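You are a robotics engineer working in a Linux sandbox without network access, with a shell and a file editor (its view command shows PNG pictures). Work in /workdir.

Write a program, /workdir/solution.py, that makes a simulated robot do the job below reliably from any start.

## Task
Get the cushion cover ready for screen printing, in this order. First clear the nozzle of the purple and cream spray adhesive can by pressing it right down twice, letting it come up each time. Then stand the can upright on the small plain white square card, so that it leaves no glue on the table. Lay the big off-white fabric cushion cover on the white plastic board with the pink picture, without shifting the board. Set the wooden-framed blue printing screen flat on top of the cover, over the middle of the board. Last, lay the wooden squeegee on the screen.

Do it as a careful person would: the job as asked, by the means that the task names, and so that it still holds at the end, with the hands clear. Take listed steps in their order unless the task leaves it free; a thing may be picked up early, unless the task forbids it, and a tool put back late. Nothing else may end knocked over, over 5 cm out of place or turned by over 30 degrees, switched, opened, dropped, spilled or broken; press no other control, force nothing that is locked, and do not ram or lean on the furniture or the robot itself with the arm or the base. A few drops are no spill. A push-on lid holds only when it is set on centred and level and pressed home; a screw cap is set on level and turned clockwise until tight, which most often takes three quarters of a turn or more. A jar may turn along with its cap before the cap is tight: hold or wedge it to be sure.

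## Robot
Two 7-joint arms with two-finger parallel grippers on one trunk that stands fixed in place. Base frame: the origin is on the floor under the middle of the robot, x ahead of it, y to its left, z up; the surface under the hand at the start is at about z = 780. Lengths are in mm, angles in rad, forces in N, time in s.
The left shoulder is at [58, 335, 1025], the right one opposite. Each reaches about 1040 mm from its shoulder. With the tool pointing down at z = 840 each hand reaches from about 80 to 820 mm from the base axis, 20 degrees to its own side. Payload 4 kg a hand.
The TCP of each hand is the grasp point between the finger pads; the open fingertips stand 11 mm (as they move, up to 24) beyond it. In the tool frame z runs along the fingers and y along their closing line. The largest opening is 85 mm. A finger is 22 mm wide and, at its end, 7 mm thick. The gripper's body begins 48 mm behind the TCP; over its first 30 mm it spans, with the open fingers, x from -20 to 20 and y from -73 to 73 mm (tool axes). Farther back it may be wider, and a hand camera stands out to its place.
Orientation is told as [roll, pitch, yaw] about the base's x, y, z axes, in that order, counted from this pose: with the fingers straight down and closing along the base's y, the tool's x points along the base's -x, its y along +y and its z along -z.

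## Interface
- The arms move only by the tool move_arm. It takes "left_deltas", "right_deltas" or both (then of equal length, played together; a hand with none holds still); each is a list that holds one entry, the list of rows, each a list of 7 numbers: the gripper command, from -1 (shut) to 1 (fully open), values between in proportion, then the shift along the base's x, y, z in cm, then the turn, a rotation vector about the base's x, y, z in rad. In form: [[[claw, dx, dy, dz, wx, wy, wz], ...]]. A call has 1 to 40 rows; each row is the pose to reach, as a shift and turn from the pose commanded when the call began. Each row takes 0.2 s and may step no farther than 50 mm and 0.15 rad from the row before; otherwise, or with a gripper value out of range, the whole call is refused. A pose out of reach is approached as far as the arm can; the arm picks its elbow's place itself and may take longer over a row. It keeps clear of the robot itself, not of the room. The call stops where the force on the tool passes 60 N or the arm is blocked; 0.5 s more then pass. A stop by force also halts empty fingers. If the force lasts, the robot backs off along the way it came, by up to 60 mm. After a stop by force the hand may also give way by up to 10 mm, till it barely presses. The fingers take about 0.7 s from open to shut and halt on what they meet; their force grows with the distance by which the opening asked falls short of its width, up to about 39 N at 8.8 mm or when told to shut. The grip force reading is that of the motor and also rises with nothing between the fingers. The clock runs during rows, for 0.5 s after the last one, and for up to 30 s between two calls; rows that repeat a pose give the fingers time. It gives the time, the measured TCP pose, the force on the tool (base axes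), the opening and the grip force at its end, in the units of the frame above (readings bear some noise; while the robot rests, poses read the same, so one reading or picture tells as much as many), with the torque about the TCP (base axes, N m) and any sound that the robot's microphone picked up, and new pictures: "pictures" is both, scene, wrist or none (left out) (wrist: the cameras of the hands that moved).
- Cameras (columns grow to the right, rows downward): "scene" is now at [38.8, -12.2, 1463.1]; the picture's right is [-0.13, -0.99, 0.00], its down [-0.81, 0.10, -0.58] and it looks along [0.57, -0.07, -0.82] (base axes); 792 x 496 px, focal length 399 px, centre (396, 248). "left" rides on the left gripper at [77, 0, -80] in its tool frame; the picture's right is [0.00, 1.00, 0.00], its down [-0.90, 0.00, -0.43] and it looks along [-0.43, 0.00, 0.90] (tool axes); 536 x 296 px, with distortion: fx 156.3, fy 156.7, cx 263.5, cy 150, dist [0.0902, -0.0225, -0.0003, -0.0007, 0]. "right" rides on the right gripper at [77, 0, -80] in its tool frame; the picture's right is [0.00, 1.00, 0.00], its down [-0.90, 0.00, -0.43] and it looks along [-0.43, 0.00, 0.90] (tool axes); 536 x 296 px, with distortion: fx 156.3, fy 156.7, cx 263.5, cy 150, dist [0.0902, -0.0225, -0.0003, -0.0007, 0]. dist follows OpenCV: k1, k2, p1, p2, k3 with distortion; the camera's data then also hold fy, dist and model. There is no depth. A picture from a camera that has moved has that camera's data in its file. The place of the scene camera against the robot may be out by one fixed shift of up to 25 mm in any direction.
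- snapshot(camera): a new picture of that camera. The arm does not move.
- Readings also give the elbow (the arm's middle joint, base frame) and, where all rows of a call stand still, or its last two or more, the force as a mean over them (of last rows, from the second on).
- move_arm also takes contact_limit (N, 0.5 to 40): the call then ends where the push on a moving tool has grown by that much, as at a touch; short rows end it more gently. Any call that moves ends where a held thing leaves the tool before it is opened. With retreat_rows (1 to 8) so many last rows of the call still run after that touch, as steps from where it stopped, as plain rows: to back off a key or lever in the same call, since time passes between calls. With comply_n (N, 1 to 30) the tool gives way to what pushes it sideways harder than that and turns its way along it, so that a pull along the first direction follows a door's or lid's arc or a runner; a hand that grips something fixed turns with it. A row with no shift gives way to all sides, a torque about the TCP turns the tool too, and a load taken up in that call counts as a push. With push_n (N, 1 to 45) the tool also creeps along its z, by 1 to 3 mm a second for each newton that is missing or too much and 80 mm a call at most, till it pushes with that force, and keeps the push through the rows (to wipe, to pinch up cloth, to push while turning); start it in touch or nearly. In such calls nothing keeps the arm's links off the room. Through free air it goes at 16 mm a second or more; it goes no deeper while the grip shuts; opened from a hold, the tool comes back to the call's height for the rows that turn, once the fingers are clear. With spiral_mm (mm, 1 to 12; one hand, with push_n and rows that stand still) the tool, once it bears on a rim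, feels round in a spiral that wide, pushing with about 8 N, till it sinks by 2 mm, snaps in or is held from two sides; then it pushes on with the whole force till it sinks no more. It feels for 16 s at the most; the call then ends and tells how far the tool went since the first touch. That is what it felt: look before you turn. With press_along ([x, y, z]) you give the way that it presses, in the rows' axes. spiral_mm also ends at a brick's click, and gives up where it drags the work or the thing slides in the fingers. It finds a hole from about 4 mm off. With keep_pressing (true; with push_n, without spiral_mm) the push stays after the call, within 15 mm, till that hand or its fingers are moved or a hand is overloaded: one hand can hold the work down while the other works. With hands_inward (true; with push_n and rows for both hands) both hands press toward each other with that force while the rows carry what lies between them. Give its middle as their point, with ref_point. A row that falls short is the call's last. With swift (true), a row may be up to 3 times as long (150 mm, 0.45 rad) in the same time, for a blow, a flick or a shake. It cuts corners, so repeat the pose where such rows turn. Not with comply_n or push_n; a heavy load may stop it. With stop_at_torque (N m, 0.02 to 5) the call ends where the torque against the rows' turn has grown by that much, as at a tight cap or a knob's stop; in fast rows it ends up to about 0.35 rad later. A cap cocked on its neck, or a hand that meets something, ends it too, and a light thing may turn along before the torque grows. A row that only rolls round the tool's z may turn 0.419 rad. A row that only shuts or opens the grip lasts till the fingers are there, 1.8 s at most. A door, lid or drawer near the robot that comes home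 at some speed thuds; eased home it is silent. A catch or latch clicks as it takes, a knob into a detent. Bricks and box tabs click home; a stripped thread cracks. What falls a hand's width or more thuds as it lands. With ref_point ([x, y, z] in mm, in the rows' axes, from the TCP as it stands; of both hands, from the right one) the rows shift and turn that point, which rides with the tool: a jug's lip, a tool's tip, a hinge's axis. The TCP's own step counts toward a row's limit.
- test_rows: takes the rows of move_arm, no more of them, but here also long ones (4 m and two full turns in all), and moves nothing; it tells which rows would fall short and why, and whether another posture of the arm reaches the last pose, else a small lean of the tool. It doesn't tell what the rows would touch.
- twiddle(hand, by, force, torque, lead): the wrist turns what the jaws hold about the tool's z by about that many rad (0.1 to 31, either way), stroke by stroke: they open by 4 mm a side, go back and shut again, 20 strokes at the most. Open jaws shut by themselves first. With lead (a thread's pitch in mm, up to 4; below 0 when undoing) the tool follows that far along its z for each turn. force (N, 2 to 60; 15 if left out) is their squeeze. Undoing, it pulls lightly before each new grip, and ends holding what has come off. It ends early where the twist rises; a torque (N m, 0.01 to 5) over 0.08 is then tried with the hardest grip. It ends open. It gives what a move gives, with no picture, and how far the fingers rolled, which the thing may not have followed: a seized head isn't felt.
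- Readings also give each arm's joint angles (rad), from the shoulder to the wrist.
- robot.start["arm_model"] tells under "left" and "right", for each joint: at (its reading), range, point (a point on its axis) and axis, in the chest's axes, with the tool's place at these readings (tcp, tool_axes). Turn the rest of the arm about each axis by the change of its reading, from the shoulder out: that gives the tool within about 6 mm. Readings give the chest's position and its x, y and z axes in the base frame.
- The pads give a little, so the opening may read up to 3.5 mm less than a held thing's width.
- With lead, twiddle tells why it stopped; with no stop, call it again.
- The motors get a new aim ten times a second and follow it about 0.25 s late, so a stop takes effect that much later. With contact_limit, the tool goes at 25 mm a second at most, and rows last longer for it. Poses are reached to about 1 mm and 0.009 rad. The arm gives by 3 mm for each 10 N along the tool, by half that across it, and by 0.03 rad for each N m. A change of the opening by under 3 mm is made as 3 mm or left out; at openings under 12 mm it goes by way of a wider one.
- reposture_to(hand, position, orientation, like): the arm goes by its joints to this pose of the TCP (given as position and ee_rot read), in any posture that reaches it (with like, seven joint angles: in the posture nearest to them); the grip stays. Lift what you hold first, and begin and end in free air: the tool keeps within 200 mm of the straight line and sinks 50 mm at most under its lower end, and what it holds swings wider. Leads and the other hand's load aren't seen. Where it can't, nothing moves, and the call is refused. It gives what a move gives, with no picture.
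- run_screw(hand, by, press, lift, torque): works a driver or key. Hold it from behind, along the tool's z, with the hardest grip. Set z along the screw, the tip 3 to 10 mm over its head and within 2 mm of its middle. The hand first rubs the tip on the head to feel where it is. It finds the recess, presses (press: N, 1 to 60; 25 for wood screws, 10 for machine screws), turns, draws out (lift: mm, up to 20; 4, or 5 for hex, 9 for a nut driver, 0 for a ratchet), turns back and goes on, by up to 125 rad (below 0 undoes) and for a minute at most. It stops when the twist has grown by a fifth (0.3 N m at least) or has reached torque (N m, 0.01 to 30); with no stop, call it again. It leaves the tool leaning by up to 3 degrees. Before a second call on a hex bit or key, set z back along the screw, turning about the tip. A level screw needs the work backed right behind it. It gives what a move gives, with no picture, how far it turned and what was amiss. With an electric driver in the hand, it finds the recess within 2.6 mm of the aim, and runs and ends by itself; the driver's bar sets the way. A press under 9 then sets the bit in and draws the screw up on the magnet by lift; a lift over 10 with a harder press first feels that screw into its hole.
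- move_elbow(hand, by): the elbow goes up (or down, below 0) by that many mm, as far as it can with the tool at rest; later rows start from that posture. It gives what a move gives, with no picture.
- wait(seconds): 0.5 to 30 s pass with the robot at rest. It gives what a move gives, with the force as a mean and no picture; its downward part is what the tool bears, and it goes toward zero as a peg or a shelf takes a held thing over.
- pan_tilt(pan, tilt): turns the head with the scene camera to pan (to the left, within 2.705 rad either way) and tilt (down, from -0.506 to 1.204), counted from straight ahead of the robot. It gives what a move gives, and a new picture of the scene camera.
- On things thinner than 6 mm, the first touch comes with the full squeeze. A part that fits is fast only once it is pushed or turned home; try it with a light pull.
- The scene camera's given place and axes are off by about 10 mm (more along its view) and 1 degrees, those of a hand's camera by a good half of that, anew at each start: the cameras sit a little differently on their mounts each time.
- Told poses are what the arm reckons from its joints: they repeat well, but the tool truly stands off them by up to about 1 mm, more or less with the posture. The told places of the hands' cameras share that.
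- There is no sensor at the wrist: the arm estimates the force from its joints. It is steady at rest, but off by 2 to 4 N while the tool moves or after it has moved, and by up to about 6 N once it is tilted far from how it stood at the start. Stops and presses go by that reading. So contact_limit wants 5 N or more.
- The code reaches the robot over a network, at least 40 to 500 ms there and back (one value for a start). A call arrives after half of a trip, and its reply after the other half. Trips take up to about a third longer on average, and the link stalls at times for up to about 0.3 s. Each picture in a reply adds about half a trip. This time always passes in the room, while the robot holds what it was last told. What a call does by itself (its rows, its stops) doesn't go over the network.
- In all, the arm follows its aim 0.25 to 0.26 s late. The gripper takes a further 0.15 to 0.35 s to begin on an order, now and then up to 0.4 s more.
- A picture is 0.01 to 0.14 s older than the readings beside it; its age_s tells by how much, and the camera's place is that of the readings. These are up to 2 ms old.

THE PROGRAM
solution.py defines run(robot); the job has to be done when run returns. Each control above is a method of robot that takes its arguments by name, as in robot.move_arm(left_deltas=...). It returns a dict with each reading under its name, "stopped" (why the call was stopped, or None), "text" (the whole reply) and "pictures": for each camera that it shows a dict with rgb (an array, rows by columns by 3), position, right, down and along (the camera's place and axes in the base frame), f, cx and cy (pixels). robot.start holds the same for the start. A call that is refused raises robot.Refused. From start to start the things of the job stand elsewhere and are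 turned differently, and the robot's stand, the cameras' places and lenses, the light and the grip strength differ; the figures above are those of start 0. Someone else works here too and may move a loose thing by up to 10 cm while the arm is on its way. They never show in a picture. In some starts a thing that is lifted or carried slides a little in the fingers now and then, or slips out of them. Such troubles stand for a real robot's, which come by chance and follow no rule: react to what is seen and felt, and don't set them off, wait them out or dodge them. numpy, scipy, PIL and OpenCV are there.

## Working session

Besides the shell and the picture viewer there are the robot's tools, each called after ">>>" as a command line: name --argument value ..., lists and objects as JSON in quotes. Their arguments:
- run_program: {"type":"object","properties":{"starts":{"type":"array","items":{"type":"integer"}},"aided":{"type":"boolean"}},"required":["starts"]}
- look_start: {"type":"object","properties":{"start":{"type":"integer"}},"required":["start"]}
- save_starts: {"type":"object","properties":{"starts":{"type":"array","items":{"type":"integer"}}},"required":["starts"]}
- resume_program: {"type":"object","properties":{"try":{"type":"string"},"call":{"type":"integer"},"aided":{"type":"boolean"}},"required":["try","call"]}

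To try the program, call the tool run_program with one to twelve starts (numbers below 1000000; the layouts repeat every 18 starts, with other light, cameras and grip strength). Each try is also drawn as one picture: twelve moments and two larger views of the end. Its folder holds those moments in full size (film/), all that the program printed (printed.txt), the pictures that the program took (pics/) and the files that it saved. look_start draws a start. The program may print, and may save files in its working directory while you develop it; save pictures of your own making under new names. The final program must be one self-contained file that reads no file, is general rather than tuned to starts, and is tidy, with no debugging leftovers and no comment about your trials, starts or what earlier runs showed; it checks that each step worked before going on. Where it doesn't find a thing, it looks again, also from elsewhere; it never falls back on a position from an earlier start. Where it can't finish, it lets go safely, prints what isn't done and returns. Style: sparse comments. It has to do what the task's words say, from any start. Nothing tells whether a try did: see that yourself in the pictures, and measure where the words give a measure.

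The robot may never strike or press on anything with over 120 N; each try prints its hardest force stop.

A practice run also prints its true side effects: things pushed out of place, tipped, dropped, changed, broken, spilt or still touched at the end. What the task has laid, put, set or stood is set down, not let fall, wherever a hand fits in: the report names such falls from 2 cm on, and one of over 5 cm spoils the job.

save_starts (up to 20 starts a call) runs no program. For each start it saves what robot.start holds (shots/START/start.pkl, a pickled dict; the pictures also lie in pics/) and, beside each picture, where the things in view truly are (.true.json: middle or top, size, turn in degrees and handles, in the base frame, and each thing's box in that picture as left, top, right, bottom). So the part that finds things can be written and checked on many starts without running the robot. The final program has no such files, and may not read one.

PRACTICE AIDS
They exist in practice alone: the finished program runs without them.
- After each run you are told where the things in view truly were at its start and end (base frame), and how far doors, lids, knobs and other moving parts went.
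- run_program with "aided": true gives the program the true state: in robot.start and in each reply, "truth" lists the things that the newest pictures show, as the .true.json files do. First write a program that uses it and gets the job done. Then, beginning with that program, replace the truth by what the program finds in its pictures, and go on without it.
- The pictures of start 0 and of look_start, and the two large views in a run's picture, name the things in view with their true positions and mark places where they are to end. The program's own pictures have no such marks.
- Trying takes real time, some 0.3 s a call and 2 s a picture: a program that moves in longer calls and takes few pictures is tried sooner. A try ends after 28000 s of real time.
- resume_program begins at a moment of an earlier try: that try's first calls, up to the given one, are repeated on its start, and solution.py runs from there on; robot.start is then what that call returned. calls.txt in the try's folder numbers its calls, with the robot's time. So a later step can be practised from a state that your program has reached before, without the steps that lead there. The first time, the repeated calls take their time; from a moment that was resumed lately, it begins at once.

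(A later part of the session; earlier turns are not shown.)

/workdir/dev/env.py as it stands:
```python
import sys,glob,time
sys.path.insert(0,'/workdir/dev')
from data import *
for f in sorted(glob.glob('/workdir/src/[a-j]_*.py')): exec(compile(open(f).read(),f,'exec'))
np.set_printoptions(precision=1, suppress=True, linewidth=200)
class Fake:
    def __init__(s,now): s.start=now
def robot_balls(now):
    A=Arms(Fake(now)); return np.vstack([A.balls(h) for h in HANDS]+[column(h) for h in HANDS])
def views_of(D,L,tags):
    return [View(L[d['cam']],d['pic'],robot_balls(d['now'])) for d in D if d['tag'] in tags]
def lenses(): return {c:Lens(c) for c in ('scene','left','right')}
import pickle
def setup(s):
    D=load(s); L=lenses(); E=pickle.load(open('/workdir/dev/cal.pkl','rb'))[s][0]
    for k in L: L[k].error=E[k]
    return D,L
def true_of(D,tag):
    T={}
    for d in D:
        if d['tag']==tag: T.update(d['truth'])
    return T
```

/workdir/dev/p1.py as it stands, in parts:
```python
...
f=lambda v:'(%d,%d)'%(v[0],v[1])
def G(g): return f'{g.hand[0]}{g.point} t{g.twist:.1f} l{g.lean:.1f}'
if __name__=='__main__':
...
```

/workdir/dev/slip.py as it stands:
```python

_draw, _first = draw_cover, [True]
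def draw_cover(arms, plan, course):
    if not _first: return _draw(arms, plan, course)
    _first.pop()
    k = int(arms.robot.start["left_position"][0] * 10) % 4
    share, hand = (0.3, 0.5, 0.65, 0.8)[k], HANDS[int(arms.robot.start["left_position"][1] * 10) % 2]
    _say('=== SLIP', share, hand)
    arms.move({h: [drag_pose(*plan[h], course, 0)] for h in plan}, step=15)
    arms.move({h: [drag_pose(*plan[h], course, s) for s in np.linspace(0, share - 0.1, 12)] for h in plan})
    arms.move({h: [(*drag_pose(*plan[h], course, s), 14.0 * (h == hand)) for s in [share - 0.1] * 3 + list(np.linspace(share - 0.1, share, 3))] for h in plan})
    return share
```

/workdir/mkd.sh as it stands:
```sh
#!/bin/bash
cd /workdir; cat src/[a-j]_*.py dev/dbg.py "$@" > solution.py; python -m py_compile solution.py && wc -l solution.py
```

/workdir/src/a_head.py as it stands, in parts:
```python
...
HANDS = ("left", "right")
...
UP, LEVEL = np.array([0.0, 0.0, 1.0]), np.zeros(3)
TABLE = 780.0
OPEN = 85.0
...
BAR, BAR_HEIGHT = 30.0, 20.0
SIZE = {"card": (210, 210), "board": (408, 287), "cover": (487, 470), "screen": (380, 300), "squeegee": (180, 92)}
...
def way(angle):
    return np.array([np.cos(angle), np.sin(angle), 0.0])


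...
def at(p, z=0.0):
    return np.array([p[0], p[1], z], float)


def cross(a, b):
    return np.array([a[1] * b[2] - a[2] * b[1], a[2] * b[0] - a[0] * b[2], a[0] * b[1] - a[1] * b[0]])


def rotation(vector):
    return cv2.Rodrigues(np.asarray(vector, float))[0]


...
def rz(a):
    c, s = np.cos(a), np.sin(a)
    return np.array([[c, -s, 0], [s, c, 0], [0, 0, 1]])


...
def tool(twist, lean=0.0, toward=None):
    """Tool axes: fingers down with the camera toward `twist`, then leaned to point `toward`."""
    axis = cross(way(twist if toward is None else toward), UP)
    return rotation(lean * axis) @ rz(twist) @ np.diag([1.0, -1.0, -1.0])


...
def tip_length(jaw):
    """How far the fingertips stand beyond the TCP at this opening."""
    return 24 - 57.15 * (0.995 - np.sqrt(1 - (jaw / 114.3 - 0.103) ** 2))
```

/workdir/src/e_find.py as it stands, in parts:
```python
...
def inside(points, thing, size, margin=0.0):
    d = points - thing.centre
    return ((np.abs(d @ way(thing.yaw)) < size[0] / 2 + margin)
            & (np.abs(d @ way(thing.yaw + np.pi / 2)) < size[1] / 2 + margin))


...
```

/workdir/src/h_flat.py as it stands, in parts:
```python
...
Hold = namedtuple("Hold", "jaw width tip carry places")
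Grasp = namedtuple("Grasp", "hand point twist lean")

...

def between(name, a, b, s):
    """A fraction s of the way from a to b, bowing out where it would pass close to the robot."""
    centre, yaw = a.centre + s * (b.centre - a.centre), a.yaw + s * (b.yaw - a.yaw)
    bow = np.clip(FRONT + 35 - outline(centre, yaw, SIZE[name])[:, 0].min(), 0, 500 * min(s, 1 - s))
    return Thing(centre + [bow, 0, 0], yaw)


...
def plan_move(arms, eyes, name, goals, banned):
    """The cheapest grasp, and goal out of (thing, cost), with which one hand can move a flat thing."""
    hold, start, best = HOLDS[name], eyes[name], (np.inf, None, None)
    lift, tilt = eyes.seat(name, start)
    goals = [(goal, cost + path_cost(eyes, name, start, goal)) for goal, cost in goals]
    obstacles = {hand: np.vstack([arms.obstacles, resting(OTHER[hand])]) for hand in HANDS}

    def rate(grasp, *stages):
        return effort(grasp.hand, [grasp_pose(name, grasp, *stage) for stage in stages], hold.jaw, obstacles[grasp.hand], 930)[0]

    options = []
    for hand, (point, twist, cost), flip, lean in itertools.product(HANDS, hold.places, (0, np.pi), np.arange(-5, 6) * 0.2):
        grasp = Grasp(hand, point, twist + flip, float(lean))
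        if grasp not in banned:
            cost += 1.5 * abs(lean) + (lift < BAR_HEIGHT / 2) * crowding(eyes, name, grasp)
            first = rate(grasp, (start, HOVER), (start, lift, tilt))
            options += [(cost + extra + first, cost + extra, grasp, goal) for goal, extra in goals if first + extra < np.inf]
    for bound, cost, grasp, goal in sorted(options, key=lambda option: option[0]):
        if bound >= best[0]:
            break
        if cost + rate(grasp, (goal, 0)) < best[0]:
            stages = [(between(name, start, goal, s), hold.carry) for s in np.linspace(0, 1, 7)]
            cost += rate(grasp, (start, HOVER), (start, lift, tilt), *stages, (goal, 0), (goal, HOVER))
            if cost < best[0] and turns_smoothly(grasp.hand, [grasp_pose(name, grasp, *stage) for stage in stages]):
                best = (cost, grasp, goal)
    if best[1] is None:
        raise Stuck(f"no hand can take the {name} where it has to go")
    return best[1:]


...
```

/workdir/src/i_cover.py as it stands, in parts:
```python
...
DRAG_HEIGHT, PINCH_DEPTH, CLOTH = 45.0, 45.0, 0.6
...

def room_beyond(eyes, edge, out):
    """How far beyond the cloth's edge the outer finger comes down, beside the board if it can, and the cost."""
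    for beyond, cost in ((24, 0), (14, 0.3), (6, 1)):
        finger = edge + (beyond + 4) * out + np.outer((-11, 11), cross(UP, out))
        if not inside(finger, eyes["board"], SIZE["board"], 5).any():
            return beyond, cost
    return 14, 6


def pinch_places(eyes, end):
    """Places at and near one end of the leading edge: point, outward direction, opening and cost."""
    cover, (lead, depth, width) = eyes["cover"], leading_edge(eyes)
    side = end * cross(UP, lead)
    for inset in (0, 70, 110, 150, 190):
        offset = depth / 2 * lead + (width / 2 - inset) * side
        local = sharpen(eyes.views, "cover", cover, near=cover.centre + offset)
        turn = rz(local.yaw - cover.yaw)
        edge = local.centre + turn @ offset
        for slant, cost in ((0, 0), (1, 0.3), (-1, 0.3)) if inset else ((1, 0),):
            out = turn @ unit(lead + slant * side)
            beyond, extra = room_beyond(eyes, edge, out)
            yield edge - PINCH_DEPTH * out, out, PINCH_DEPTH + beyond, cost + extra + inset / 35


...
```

```bash
cd /workdir && sed -n '/=== SLIP/,/plan_move/p' runs/021_start13/trace.txt | grep -v -E "search|swing [lr]|spot s|play 3 [lr]\[ 5" | cut -c1-190 | sed 's/el1[0-9]* //g' | sed -n '8,75p'
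```

```text
224 spot cover -> (521,27,-7) 
224 spot cover -> (521,27,-7) 
224 plan_drag  -> ({l:((left [737. 246.   0.] [1. 1. 0.] 69.00 -0.79 0.54) [ 0. -0.  0.]) r:((right [339. 254.   0.] [-1.  1.  0.] 69.00 0.66 0.36) [0. 0. 0.])} ) 21s
258 spot cover -> (523,37,-8) 
269 spot cover -> (521,27,-7) 
269 plan_drag  -> ({l:((left [736. 246.   0.] [1. 1. 0.] 69.00 -0.79 0.54) [ 0. -0.  0.]) r:((right [339. 255.   0.] [-1.  1.  0.] 69.00 0.66 0.36) [0. 0. 0.])} ) 20s
304   play 4 l[755. 277. 830.] F[-2.  3. -1.] w69.3 r[313. 278. 829.] F[ 1.  2. -0.] w69.3 err 0 0   g0
305   play 3 l[755. 277. 805.] F[-1.  3. -0.] w69.3 r[313. 278. 805.] F[0. 1. 0.] w69.3 err 0 1   g0
308   play 11 l[730. 256. 807.] F[0. 5. 7.] w0.0 r[332. 252. 808.] F[0. 2. 6.] w2.9 err 4 3   g30
310   play 1 l[725. 253. 810.] F[-1.  3. -0.] w0.0 err 7 STOP stopped in row 1 (left hand): the held thing left the tool; the comman  g26
312   play 6 l[739. 266. 836.] F[-1.  4. -1.] w29.9 err 1   g0
314   play 2 l[754. 276. 830.] F[-1.  3. -0.] w68.7 err 1   g0
315   play 3 l[755. 276. 805.] F[-1.  3. -0.] w68.7 err 1   g0
318   play 11 l[732. 258. 807.] F[1. 5. 5.] w0.0 err 6   g3
319   play 1 l[724. 252. 809.] F[-2.  2. -1.] w0.0 err 8 STOP stopped in row 1 (left hand): the held thing left the tool; the comman  g22
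322   play 6 l[738. 265. 836.] F[-1.  3. -0.] w29.9 err 0   g0
323   play 2 l[755. 277. 830.] F[-1.  4. -1.] w68.7 err 1   g0
324   play 3 l[755. 276. 805.] F[-1.  3. -0.] w68.7 err 0   g0
327   play 11 l[732. 257. 807.] F[1. 5. 8.] w0.0 err 6   g1
329   play 1 l[724. 253. 807.] F[-1.  2.  1.] w0.0 err 9   g21
331   play 5 l[734. 264. 828.] F[-2.  3. -1.] w29.9 err 10   g0
331 pinch_up  -> False 
333   play 3 l[730. 262. 808.] F[-2.  3. -0.] w29.9 r[331. 252. 816.] F[ 0.  2. -0.] w2.9 err 9 0   g31
336   play 8 l[730. 262. 878.] F[-1.  2. -1.] w29.9 r[310. 279. 887.] F[0. 2. 0.] w29.9 err 10 1   g0
337   play 4 l[723. 253. 887.] F[-1.  3. -0.] w29.9 r[332. 250. 896.] F[1. 1. 1.] w29.9 err 10 1   g0
351 spot cover -> (523,29,-7) 
351 spot cover -> (523,29,-7) 
351 plan_drag  -> ({l:((left [341. 265.   0.] [-1.  1.  0.] 69.00 0.65 -0.18) [0. 0. 0.]) r:((right [737. 250.   0.] [-1.  1.  0.] 69.00 0.77 0.72) [ 1. -1.  0.])} ) 25s
392   play 4 l[323. 294. 829.] F[-1.  1.  0.] w69.3 r[706. 266. 830.] F[ 1.  2. -1.] w69.3 err 0 1   g0
394   play 3 l[323. 294. 804.] F[-0.  2.  1.] w69.3 r[706. 268. 804.] F[ 2.  2. -0.] w69.3 err 0 1   g0
397   play 11 l[344. 267. 807.] F[-2.  3.  6.] w1.7 r[725. 243. 806.] F[-2.  3.  6.] w0.0 err 2 4   g30
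398   play 1 r[726. 236. 807.] F[0. 3. 1.] w0.0 err 8   g21
400   play 5 r[716. 246. 827.] F[ 2.  1. -1.] w29.9 err 9   g0
402   play 2 r[706. 263. 822.] F[ 1.  2. -1.] w68.7 err 9   g0
403   play 3 r[706. 264. 801.] F[-0.  0.  4.] w69.3 err 5   g0
406   play 11 r[726. 239. 806.] F[-0.  3.  6.] w0.0 err 2   g20
407   play 1 r[726. 237. 806.] F[2. 3. 2.] w0.0 err 8   g21
409   play 5 r[716. 246. 825.] F[ 1.  2. -0.] w29.9 err 10   g0
410   play 2 r[705. 264. 820.] F[ 1.  2. -1.] w68.7 err 10   g0
411   play 3 r[706. 264. 801.] F[1. 0. 4.] w69.3 err 5   g1
414   play 11 r[726. 239. 806.] F[-2.  2.  8.] w0.0 err 2   g21
415   play 1 r[726. 237. 807.] F[1. 2. 2.] w0.0 err 8   g20
418   play 5 r[716. 246. 824.] F[ 1.  1. -1.] w29.9 err 12   g0
418 pinch_up  -> False 
419   play 3 l[345. 267. 813.] F[-1.  2.  1.] w1.7 r[716. 242. 806.] F[2. 3. 3.] w29.9 err 2 9   g31
422   play 8 l[323. 296. 886.] F[-1.  2.  1.] w29.6 r[715. 241. 872.] F[ 1.  2. -2.] w29.9 err 1 14   g0
423   play 4 l[345. 267. 895.] F[-0.  1.  0.] w29.6 r[726. 235. 885.] F[2. 2. 0.] w29.9 err 1 11   g0
438 spot cover -> (520,29,-7) 
438 spot cover -> (520,29,-7) 
438 plan_drag  -> ({l:((left [337. 263.   0.] [-1.  1.  0.] 69.00 0.66 -0.18) [0. 0. 0.]) r:((right [624. 234.   0.] [-1.  1.  0.] 69.00 0.70 0.54) [ 1. -0.  0.])} ) 28s
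482   play 4 l[319. 293. 828.] F[-0.  0.  1.] w68.7 r[596. 255. 830.] F[ 1.  2. -0.] w69.3 err 1 0   g0
483   play 3 l[318. 292. 804.] F[0. 1. 1.] w68.7 r[596. 255. 804.] F[1. 2. 0.] w69.3 err 1 1   g0
486   play 11 l[344. 265. 807.] F[1. 3. 7.] w2.3 r[612. 230. 809.] F[-3.  4.  7.] w2.3 err 3 5   g7
486 pinch_up  -> True 
487   play 3 l[339. 265. 848.] F[-2.  1. -0.] w2.3 r[618. 221. 844.] F[ 1.  0. -0.] w0.0 err 4 9 STOP stopped in row 3 (right hand): the held thing left the tool; the comma  g2
487 draw_cover  -> 0.00 
489   play 4 l[338. 265. 815.] F[-0.  1.  2.] w2.3 r[617. 221. 814.] F[ 1.  1. -1.] w0.0 err 0 1   g25
492   play 8 l[317. 292. 886.] F[-1.  1.  1.] w30.4 r[617. 221. 887.] F[ 2.  1. -1.] w29.9 err 0 1   g0
493   play 4 l[341. 266. 895.] F[-1.  1.  1.] w30.4 r[615. 227. 896.] F[ 1.  1. -0.] w29.9 err 1 1   g0
509 spot cover -> (519,30,-6) 
509 spot cover -> (519,30,-6) 
509 plan_drag  -> ({l:((left [337. 264.   0.] [-1.  1.  0.] 69.00 0.65 -0.18) [0. 0. 0.]) r:((right [624. 234.   0.] [-1.  1.  0.] 69.00 0.70 0.54) [ 1. -0.  0.])} ) 24s
549   play 4 l[320. 294. 828.] F[-0.  1.  1.] w69.3 r[594. 255. 831.] F[2. 2. 0.] w69.3 err 1 1   g0
551   play 3 l[318. 293. 804.] F[0. 1. 1.] w69.3 r[595. 255. 804.] F[1. 0. 0.] w69.3 err 1 1   g0
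554   play 11 l[343. 267. 807.] F[1. 2. 7.] w3.5 r[612. 230. 809.] F[-2.  3.  6.] w1.7 err 3 4   g31
554 pinch_up  -> True 
555   play 3 l[340. 266. 849.] F[3. 1. 0.] w4.1 r[613. 224. 844.] F[-2.  1. -0.] w1.7 err 2 8   g31
556   play 3 l[350. 328. 850.] F[2. 0. 1.] w4.1 r[627. 283. 843.] F[-1.  1. -1.] w1.7 err 1 9   g31
```

View /workdir/runs/021_start13/film.png

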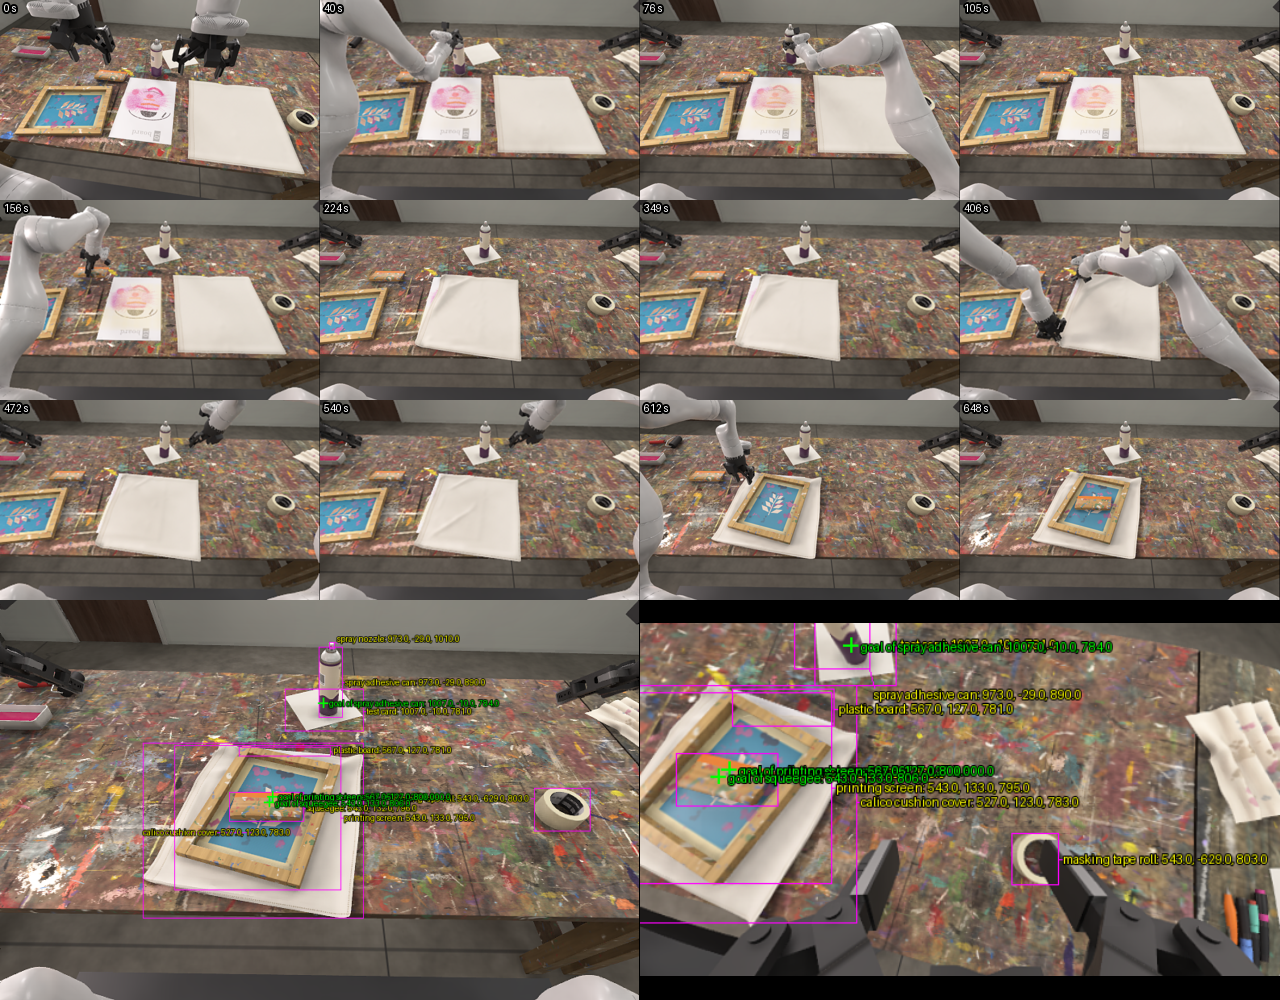

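```bash
cd /workdir && python - <<'E'
s=open('src/i_cover.py').read()
i,j=s.index('def room_beyond('),s.index('def pinch_places(')
s=s[:i]+'''def room_beyond(eyes, edge, out):
    """How far beyond the cloth's edge the outer finger comes down; it costs to slide on the board, more to hit its edge."""
    def cost(beyond):
        start, end = (edge + d * out + np.outer((-11, 11), cross(UP, out)) for d in (beyond + 4, -PINCH_DEPTH))
        if inside(end, eyes["board"], SIZE["board"], 5).any():
            return 6.3 if inside(start, eyes["board"], SIZE["board"], -3).all() else 14
        return inside(start, eyes["board"], SIZE["board"], 5).any() * (5 + beyond / 20)

    return min(((beyond, extra + cost(beyond)) for beyond, extra in ((24, 0), (14, 0.3), (6, 1))), key=lambda r: r[1])


'''+s[j:]
open('src/i_cover.py','w').write(s)
E
cp /tmp/p3.txt /tmp/p3_old.txt; pkill -f dev/p3.py; grep -c . /tmp/p3_old.txt; grep -c STUCK /tmp/p3_old.txt; grep STUCK /tmp/p3_old.txt | cut -c1-220;  ./mkd.sh dev/slip.py
```

```text
120
3
18 cov(583,-414) boa(558,30) scr(523,390) can(850,-41) car(989,-277) b-10 1s park scr (0,180) c0.01 | STUCK no hand can take the squeegee where it has to go
69 cov(583,-264) boa(557,134) scr(509,685) can(908,203) car(980,-261) b2 1s STUCK no hand can take the squeegee where it has to go
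78 cov(583,-264) boa(575,147) scr(593,698) can(897,90) car(953,-54) b-5 1s STUCK no hand can take the squeegee where it has to go
1564 solution.py
```

>>> run_program --starts '[13,5,9,12]'

```text
start 13: the program ran to its end; ended at 694 s after 360 calls; force stops 0; side effects: none; picture: runs/022_start13/film.png
truly, at the start (base frame, mm): spray nozzle middle [803.0, 121.0, 1009.0], slid to -0.0 (shut 0.0, open 3.0); spray adhesive can middle [803.0, 121.0, 888.0], turned 6.0 degrees; test card middle [1007.0, -10.0, 781.0], turned -156.0 degrees; calico cushion cover middle [533.0, -314.0, 781.0], its own corners [[776.0, -553.0, 782.0], [777.0, -83.0, 781.0], [291.0, -83.0, 782.0], [289.0, -550.0, 782.0]], 100% lying open; plastic board middle [546.0, 134.0, 781.0], turned 90.0 degrees; printing screen middle [467.0, 519.0, 791.0], turned -172.0 degrees; squeegee middle [740.0, 394.0, 791.0], turned 90.0 degrees
truly, at the end (base frame, mm): spray nozzle middle [975.0, -30.0, 1010.0], slid to -0.0 (shut 0.0, open 3.0); spray adhesive can middle [975.0, -30.0, 890.0], turned -8.0 degrees; test card middle [1007.0, -10.0, 781.0], turned -156.0 degrees; calico cushion cover middle [526.0, 135.0, 782.0], its own corners [[749.0, -121.0, 782.0], [770.0, 346.0, 781.0], [321.0, 378.0, 792.0], [264.0, -75.0, 783.0]], 100% lying open; printing screen middle [545.0, 132.0, 795.0], turned -104.0 degrees; squeegee middle [546.0, 130.0, 796.0], turned 90.0 degrees; masking tape roll middle [543.0, -629.0, 803.0], turned 110.0 degrees
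truly, parts that move: spray nozzle slides from 0 (shut) to 3 (open) mm: -0 at the start, -0 to -0 on the way, -0 at the end

start 5: the program ran to its end; ended at 339 s after 212 calls; force stops 0; side effects: none; picture: runs/022_start5/film.png
truly, at the start (base frame, mm): spray nozzle middle [874.0, 157.0, 1009.0], slid to -0.0 (shut 0.0, open 3.0); spray adhesive can middle [874.0, 157.0, 888.0], turned 114.0 degrees; test card middle [987.0, -42.0, 781.0], turned -118.0 degrees; calico cushion cover middle [483.0, -414.0, 781.0], its own corners [[726.0, -653.0, 782.0], [727.0, -183.0, 781.0], [241.0, -183.0, 782.0], [239.0, -650.0, 782.0]], 100% lying open; plastic board middle [488.0, -16.0, 781.0], turned -94.0 degrees; printing screen middle [400.0, 568.0, 791.0], turned -23.0 degrees; squeegee middle [690.0, 294.0, 791.0], turned 90.0 degrees
truly, at the end (base frame, mm): spray nozzle middle [952.0, -61.0, 1010.0], slid to -0.0 (shut 0.0, open 3.0); spray adhesive can middle [952.0, -61.0, 890.0], turned 98.0 degrees; test card middle [987.0, -42.0, 781.0], turned -118.0 degrees; calico cushion cover middle [478.0, -11.0, 783.0], its own corners [[697.0, -270.0, 782.0], [713.0, 187.0, 781.0], [279.0, 236.0, 781.0], [212.0, -220.0, 783.0]], 100% lying open; printing screen middle [489.0, -15.0, 795.0], turned -94.0 degrees; squeegee middle [491.0, -17.0, 796.0], turned 86.0 degrees; masking tape roll middle [494.0, -729.0, 803.0], turned 110.0 degrees
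truly, parts that move: spray nozzle slides from 0 (shut) to 3 (open) mm: -0 at the start, -0 to -0 on the way, -0 at the end

start 9: the program ran to its end; ended at 307 s after 217 calls; force stops 0; side effects: none; picture: runs/022_start9/film.png
truly, at the start (base frame, mm): spray nozzle middle [814.0, 149.0, 1009.0], slid to -0.0 (shut 0.0, open 3.0); spray adhesive can middle [814.0, 149.0, 888.0], turned 68.0 degrees; test card middle [900.0, -113.0, 781.0], turned -21.0 degrees; calico cushion cover middle [483.0, -364.0, 781.0], its own corners [[726.0, -603.0, 782.0], [727.0, -133.0, 781.0], [240.0, -133.0, 782.0], [239.0, -600.0, 782.0]], 100% lying open; plastic board middle [529.0, 46.0, 781.0], turned 88.0 degrees; printing screen middle [389.0, 475.0, 791.0], turned 38.0 degrees; squeegee middle [690.0, 344.0, 791.0], turned 90.0 degrees
truly, at the end (base frame, mm): spray nozzle middle [900.0, -111.0, 1010.0], slid to -0.0 (shut 0.0, open 3.0); spray adhesive can middle [900.0, -111.0, 890.0], turned 50.0 degrees; test card middle [900.0, -113.0, 781.0], turned -21.0 degrees; calico cushion cover middle [516.0, 37.0, 783.0], its own corners [[744.0, -211.0, 784.0], [748.0, 244.0, 781.0], [321.0, 280.0, 781.0], [258.0, -176.0, 788.0]], 97% lying open; printing screen middle [530.0, 48.0, 795.0], turned 89.0 degrees; squeegee middle [531.0, 46.0, 796.0], turned -1.0 degrees; masking tape roll middle [493.0, -679.0, 803.0], turned 110.0 degrees
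truly, parts that move: spray nozzle slides from 0 (shut) to 3 (open) mm: -0 at the start, -0 to -0 on the way, -0 at the end

start 12: the program ran to its end; ended at 371 s after 218 calls; force stops 0; side effects: none; picture: runs/022_start12/film.png
truly, at the start (base frame, mm): spray nozzle middle [767.0, -87.0, 1009.0], slid to -0.0 (shut 0.0, open 3.0); spray adhesive can middle [767.0, -87.0, 888.0], turned 163.0 degrees; test card middle [1009.0, -97.0, 781.0], turned -24.0 degrees; calico cushion cover middle [483.0, -364.0, 781.0], its own corners [[726.0, -603.0, 782.0], [727.0, -133.0, 781.0], [240.0, -133.0, 782.0], [239.0, -600.0, 782.0]], 100% lying open; plastic board middle [496.0, 84.0, 781.0], turned 90.0 degrees; printing screen middle [416.0, 413.0, 791.0], turned 90.0 degrees; squeegee middle [690.0, 344.0, 791.0], turned 90.0 degrees
truly, at the end (base frame, mm): spray nozzle middle [964.0, -93.0, 1010.0], slid to -0.0 (shut 0.0, open 3.0); spray adhesive can middle [964.0, -93.0, 890.0], turned 158.0 degrees; test card middle [1009.0, -97.0, 781.0], turned -24.0 degrees; calico cushion cover middle [487.0, 78.0, 783.0], its own corners [[754.0, -132.0, 782.0], [693.0, 312.0, 781.0], [248.0, 272.0, 790.0], [269.0, -180.0, 785.0]], 100% lying open; printing screen middle [493.0, 84.0, 795.0], turned 91.0 degrees; squeegee middle [495.0, 84.0, 796.0], turned 90.0 degrees; masking tape roll middle [493.0, -679.0, 803.0], turned 110.0 degrees
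truly, parts that move: spray nozzle slides from 0 (shut) to 3 (open) mm: -0 at the start, -0 to -0 on the way, -0 at the end
```

```bash
cd /workdir && python - <<'E'
def sub(f,a,b):
    s=open(f).read(); assert s.count(a)==1,(f,a,s.count(a)); open(f,'w').write(s.replace(a,b))
s=open('src/h_flat.py').read()
i,j=s.index('Grasp = namedtuple'),s.index('def between(')
s=s[:i]+'''Grasp = namedtuple("Grasp", "hand point twist roll lean")

# The opening to come with, the width held, the fingertips' height, the height carried, and the places
# to hold: point, twist and roll in the thing's own axes, and a cost. The squeegee is held by its
# handle's back and by the low step above its blade.
HOLDS = {
    "screen": Hold(54.0, BAR - 1, 1.5, 38.0, [((0, 135), 0, 0, 0), ((0, -135), 0, 0, 0),
                                              ((175, 0), np.pi / 2, 0, 8), ((-175, 0), np.pi / 2, 0, 8)]),
    "squeegee": Hold(OPEN, 69.0, 9.5, 38.0, [((0, 10), 0, 0, 0), ((0, 10), 0, -0.13, 3),
                                             ((0, 4), 0, 0, 4), ((0, -2), 0, 0, 12)]),
}
HOVER, SQUEEZE = 115.0, 11.0


def grasp_pose(name, grasp, thing, lift, tilt=LEVEL):
    hold = HOLDS[name]
    R = rotation(tilt + grasp.roll * way(thing.yaw)) @ tool(thing.yaw + grasp.twist, grasp.lean)
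    height = hold.tip + grasp.roll * hold.width / 2 + 10 * np.cos(grasp.lean) + 11 * abs(np.sin(grasp.lean))
    pad = at(thing.centre + rz(thing.yaw) @ at(grasp.point), TABLE + lift + height)
    return pad - (tip_length(hold.width) - 10) * R[:, 2], R


'''+s[j:]
open('src/h_flat.py','w').write(s)
sub('src/h_flat.py','''    for hand, (point, twist, cost), flip, lean in itertools.product(HANDS, hold.places, (0, np.pi), np.arange(-5, 6) * 0.2):
        grasp = Grasp(hand, point, twist + flip, float(lean))''','''    leans = [0.2 * k for k in range(-5, 6)]
    for hand, (point, twist, roll, cost), flip, lean in itertools.product(HANDS, hold.places, (0, np.pi), leans):
        grasp = Grasp(hand, point, twist + flip, roll, lean)''')
E
sed -i "s/l{g.lean:.1f}'/r{g.roll} l{g.lean:.1f}'/" dev/p1.py
OMP_NUM_THREADS=1 python dev/p3.py - 18 69 78 | cut -c1-420
cat > dev/roll.py <<'E'

HOLDS["squeegee"] = HOLDS["squeegee"]._replace(places=[((0, 10), 0, -0.13, 3)])
E
./mkd.sh dev/roll.py; grep -h "" /dev/null; python dev/sum.py 015 | grep "^==" | cut -c1-40;  python dev/sum.py 014 | grep "^==" | cut -c1-40
```

```text
18 cov(583,-414) boa(558,30) scr(523,390) can(850,-41) car(989,-277) b-10 8s park scr (0,180) c0.01 | park squ (52,90) c0.00 | l(211,203)j69 r(-211,203)j69 off (8,0) room 123 | scr l(0, 135) t3.1 r0 l0.0 mis 0
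69 cov(583,-264) boa(557,134) scr(509,685) can(908,203) car(980,-261) b2 8s park squ (56,56) c0.00 | l(211,203)j69 r(-211,203)j69 off (8,0) room 122 | scr l(0, -135) t0.0 r0 l0.0 mis -0
78 cov(583,-264) boa(575,147) scr(593,698) can(897,90) car(953,-54) b-5 7s park squ (109,109) c0.00 | l(211,203)j69 r(-211,203)j69 off (7,0) room 79 | scr l(0, -135) t0.0 r0 l0.0 mis 0
1558 solution.py
== 133 (L7) T368 g30 droop0.07 el1194 pr
== 216 (L0) T352 g34 droop0.04 el1188 pr
== 219 (L3) T288 g43 droop0.06 el1196 pr
== 220 (L4) T324 g45 droop0.01 el1201 pr
== 221 (L5) T285 g25 droop0.03 el1174 pr
== 224 (L8) T312 g23 droop0.05 el1202 pr
== 226 (L10) T317 g42 droop0.06 el1214 p
== 229 (L13) T318 g46 droop0.08 el1164 p
== 230 (L14) T324 g36 droop0.10 el1189 p
== 231 (L15) T366 g22 droop0.15 el1197 p
== 232 (L16) T280 g22 droop0.04 el1105 p
== 250 (L16) T352 g25 droop0.10 el1046 p
== 2 (L2) T428 g22 droop0.13 el1226 pres
== 16 (L16) T319 g30 droop0.01 el1076 pr
== 127 (L1) T300 g28 droop0.02 el1198 pr
== 128 (L2) T335 g26 droop0.13 el1225 pr
== 132 (L6) T245 g41 droop0.01 el1205 pr
== 133 (L7) T255 g30 droop0.02 el1195 pr
== 134 (L8) T280 g29 droop0.03 el1212 pr
== 135 (L9) T283 g45 droop0.01 el1211 pr
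== 137 (L11) T299 g28 droop0.02 el1207 p
== 138 (L12) T315 g29 droop0.12 el1187 p
== 141 (L15) T261 g21 droop0.04 el1194 p
== 143 (L17) T284 g43 droop0.02 el1199 p
```

>>> run_program --starts '[141,229,224]'

```text
start 141: the program ran to its end; ended at 262 s after 191 calls; force stops 0; side effects: none; picture: runs/023_start141/film.png
truly, at the start (base frame, mm): spray nozzle middle [776.0, -62.0, 1009.0], slid to -0.0 (shut 0.0, open 3.0); spray adhesive can middle [776.0, -62.0, 888.0], turned 99.0 degrees; test card middle [1009.0, -262.0, 781.0], turned -86.0 degrees; calico cushion cover middle [433.0, -514.0, 781.0], its own corners [[676.0, -753.0, 782.0], [677.0, -283.0, 781.0], [190.0, -283.0, 782.0], [189.0, -750.0, 782.0]], 100% lying open; plastic board middle [361.0, -64.0, 781.0], turned -90.0 degrees; printing screen middle [346.0, 371.0, 791.0], turned -166.0 degrees; squeegee middle [640.0, 194.0, 791.0], turned 90.0 degrees
truly, at the end (base frame, mm): spray nozzle middle [983.0, -260.0, 1010.0], slid to -0.0 (shut 0.0, open 3.0); spray adhesive can middle [983.0, -260.0, 890.0], turned 82.0 degrees; test card middle [1009.0, -262.0, 781.0], turned -86.0 degrees; calico cushion cover middle [366.0, -53.0, 782.0], its own corners [[603.0, -292.0, 783.0], [598.0, 174.0, 781.0], [162.0, 179.0, 771.0], [130.0, -276.0, 746.0]], 97% lying open; printing screen middle [362.0, -65.0, 795.0], turned -90.0 degrees; squeegee middle [364.0, -68.0, 796.0], turned 91.0 degrees
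truly, parts that move: spray nozzle slides from 0 (shut) to 3 (open) mm: -0 at the start, -0 to -0 on the way, -0 at the end

start 229: the program ran to its end; ended at 327 s after 206 calls; force stops 0; side effects: none; picture: runs/023_start229/film.png
truly, at the start (base frame, mm): spray nozzle middle [803.0, 121.0, 1009.0], slid to -0.0 (shut 0.0, open 3.0); spray adhesive can middle [803.0, 121.0, 888.0], turned 5.0 degrees; test card middle [1007.0, -10.0, 781.0], turned -156.0 degrees; calico cushion cover middle [533.0, -314.0, 781.0], its own corners [[776.0, -553.0, 782.0], [777.0, -83.0, 781.0], [290.0, -83.0, 782.0], [289.0, -550.0, 782.0]], 100% lying open; plastic board middle [546.0, 134.0, 781.0], turned 90.0 degrees; printing screen middle [467.0, 519.0, 791.0], turned -172.0 degrees; squeegee middle [740.0, 394.0, 791.0], turned 90.0 degrees
truly, at the end (base frame, mm): spray nozzle middle [974.0, -29.0, 1010.0], slid to -0.0 (shut 0.0, open 3.0); spray adhesive can middle [974.0, -29.0, 890.0], turned -8.0 degrees; test card middle [1007.0, -10.0, 781.0], turned -156.0 degrees; calico cushion cover middle [538.0, 134.0, 783.0], its own corners [[783.0, -100.0, 783.0], [767.0, 356.0, 782.0], [312.0, 360.0, 797.0], [295.0, -99.0, 787.0]], 100% lying open; printing screen middle [545.0, 132.0, 795.0], turned -90.0 degrees; squeegee middle [549.0, 130.0, 796.0], turned 90.0 degrees; masking tape roll middle [543.0, -629.0, 803.0], turned 110.0 degrees
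truly, parts that move: spray nozzle slides from 0 (shut) to 3 (open) mm: -0 at the start, -0 to -0 on the way, -0 at the end

start 224: the program ran to its end; ended at 300 s after 171 calls; force stops 0; side effects: none; picture: runs/023_start224/film.png
truly, at the start (base frame, mm): spray nozzle middle [751.0, 1.0, 1009.0], slid to -0.0 (shut 0.0, open 3.0); spray adhesive can middle [751.0, 1.0, 888.0], turned 90.0 degrees; test card middle [850.0, -409.0, 781.0], turned -12.0 degrees; calico cushion cover middle [433.0, -414.0, 781.0], its own corners [[676.0, -653.0, 782.0], [677.0, -183.0, 781.0], [190.0, -183.0, 782.0], [189.0, -650.0, 782.0]], 100% lying open; plastic board middle [481.0, 14.0, 781.0], turned 91.0 degrees; printing screen middle [371.0, 547.0, 791.0], turned -84.0 degrees; squeegee middle [640.0, 294.0, 791.0], turned 90.0 degrees
truly, at the end (base frame, mm): spray nozzle middle [851.0, -406.0, 1010.0], slid to -0.0 (shut 0.0, open 3.0); spray adhesive can middle [851.0, -406.0, 890.0], turned 59.0 degrees; test card middle [850.0, -409.0, 781.0], turned -12.0 degrees; calico cushion cover middle [475.0, 26.0, 782.0], its own corners [[719.0, -211.0, 783.0], [709.0, 251.0, 792.0], [243.0, 254.0, 783.0], [232.0, -209.0, 781.0]], 100% lying open; printing screen middle [481.0, 13.0, 795.0], turned -88.0 degrees; squeegee middle [485.0, 12.0, 796.0], turned 92.0 degrees
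truly, parts that move: spray nozzle slides from 0 (shut) to 3 (open) mm: -0 at the start, -0 to -0 on the way, -0 at the end
```

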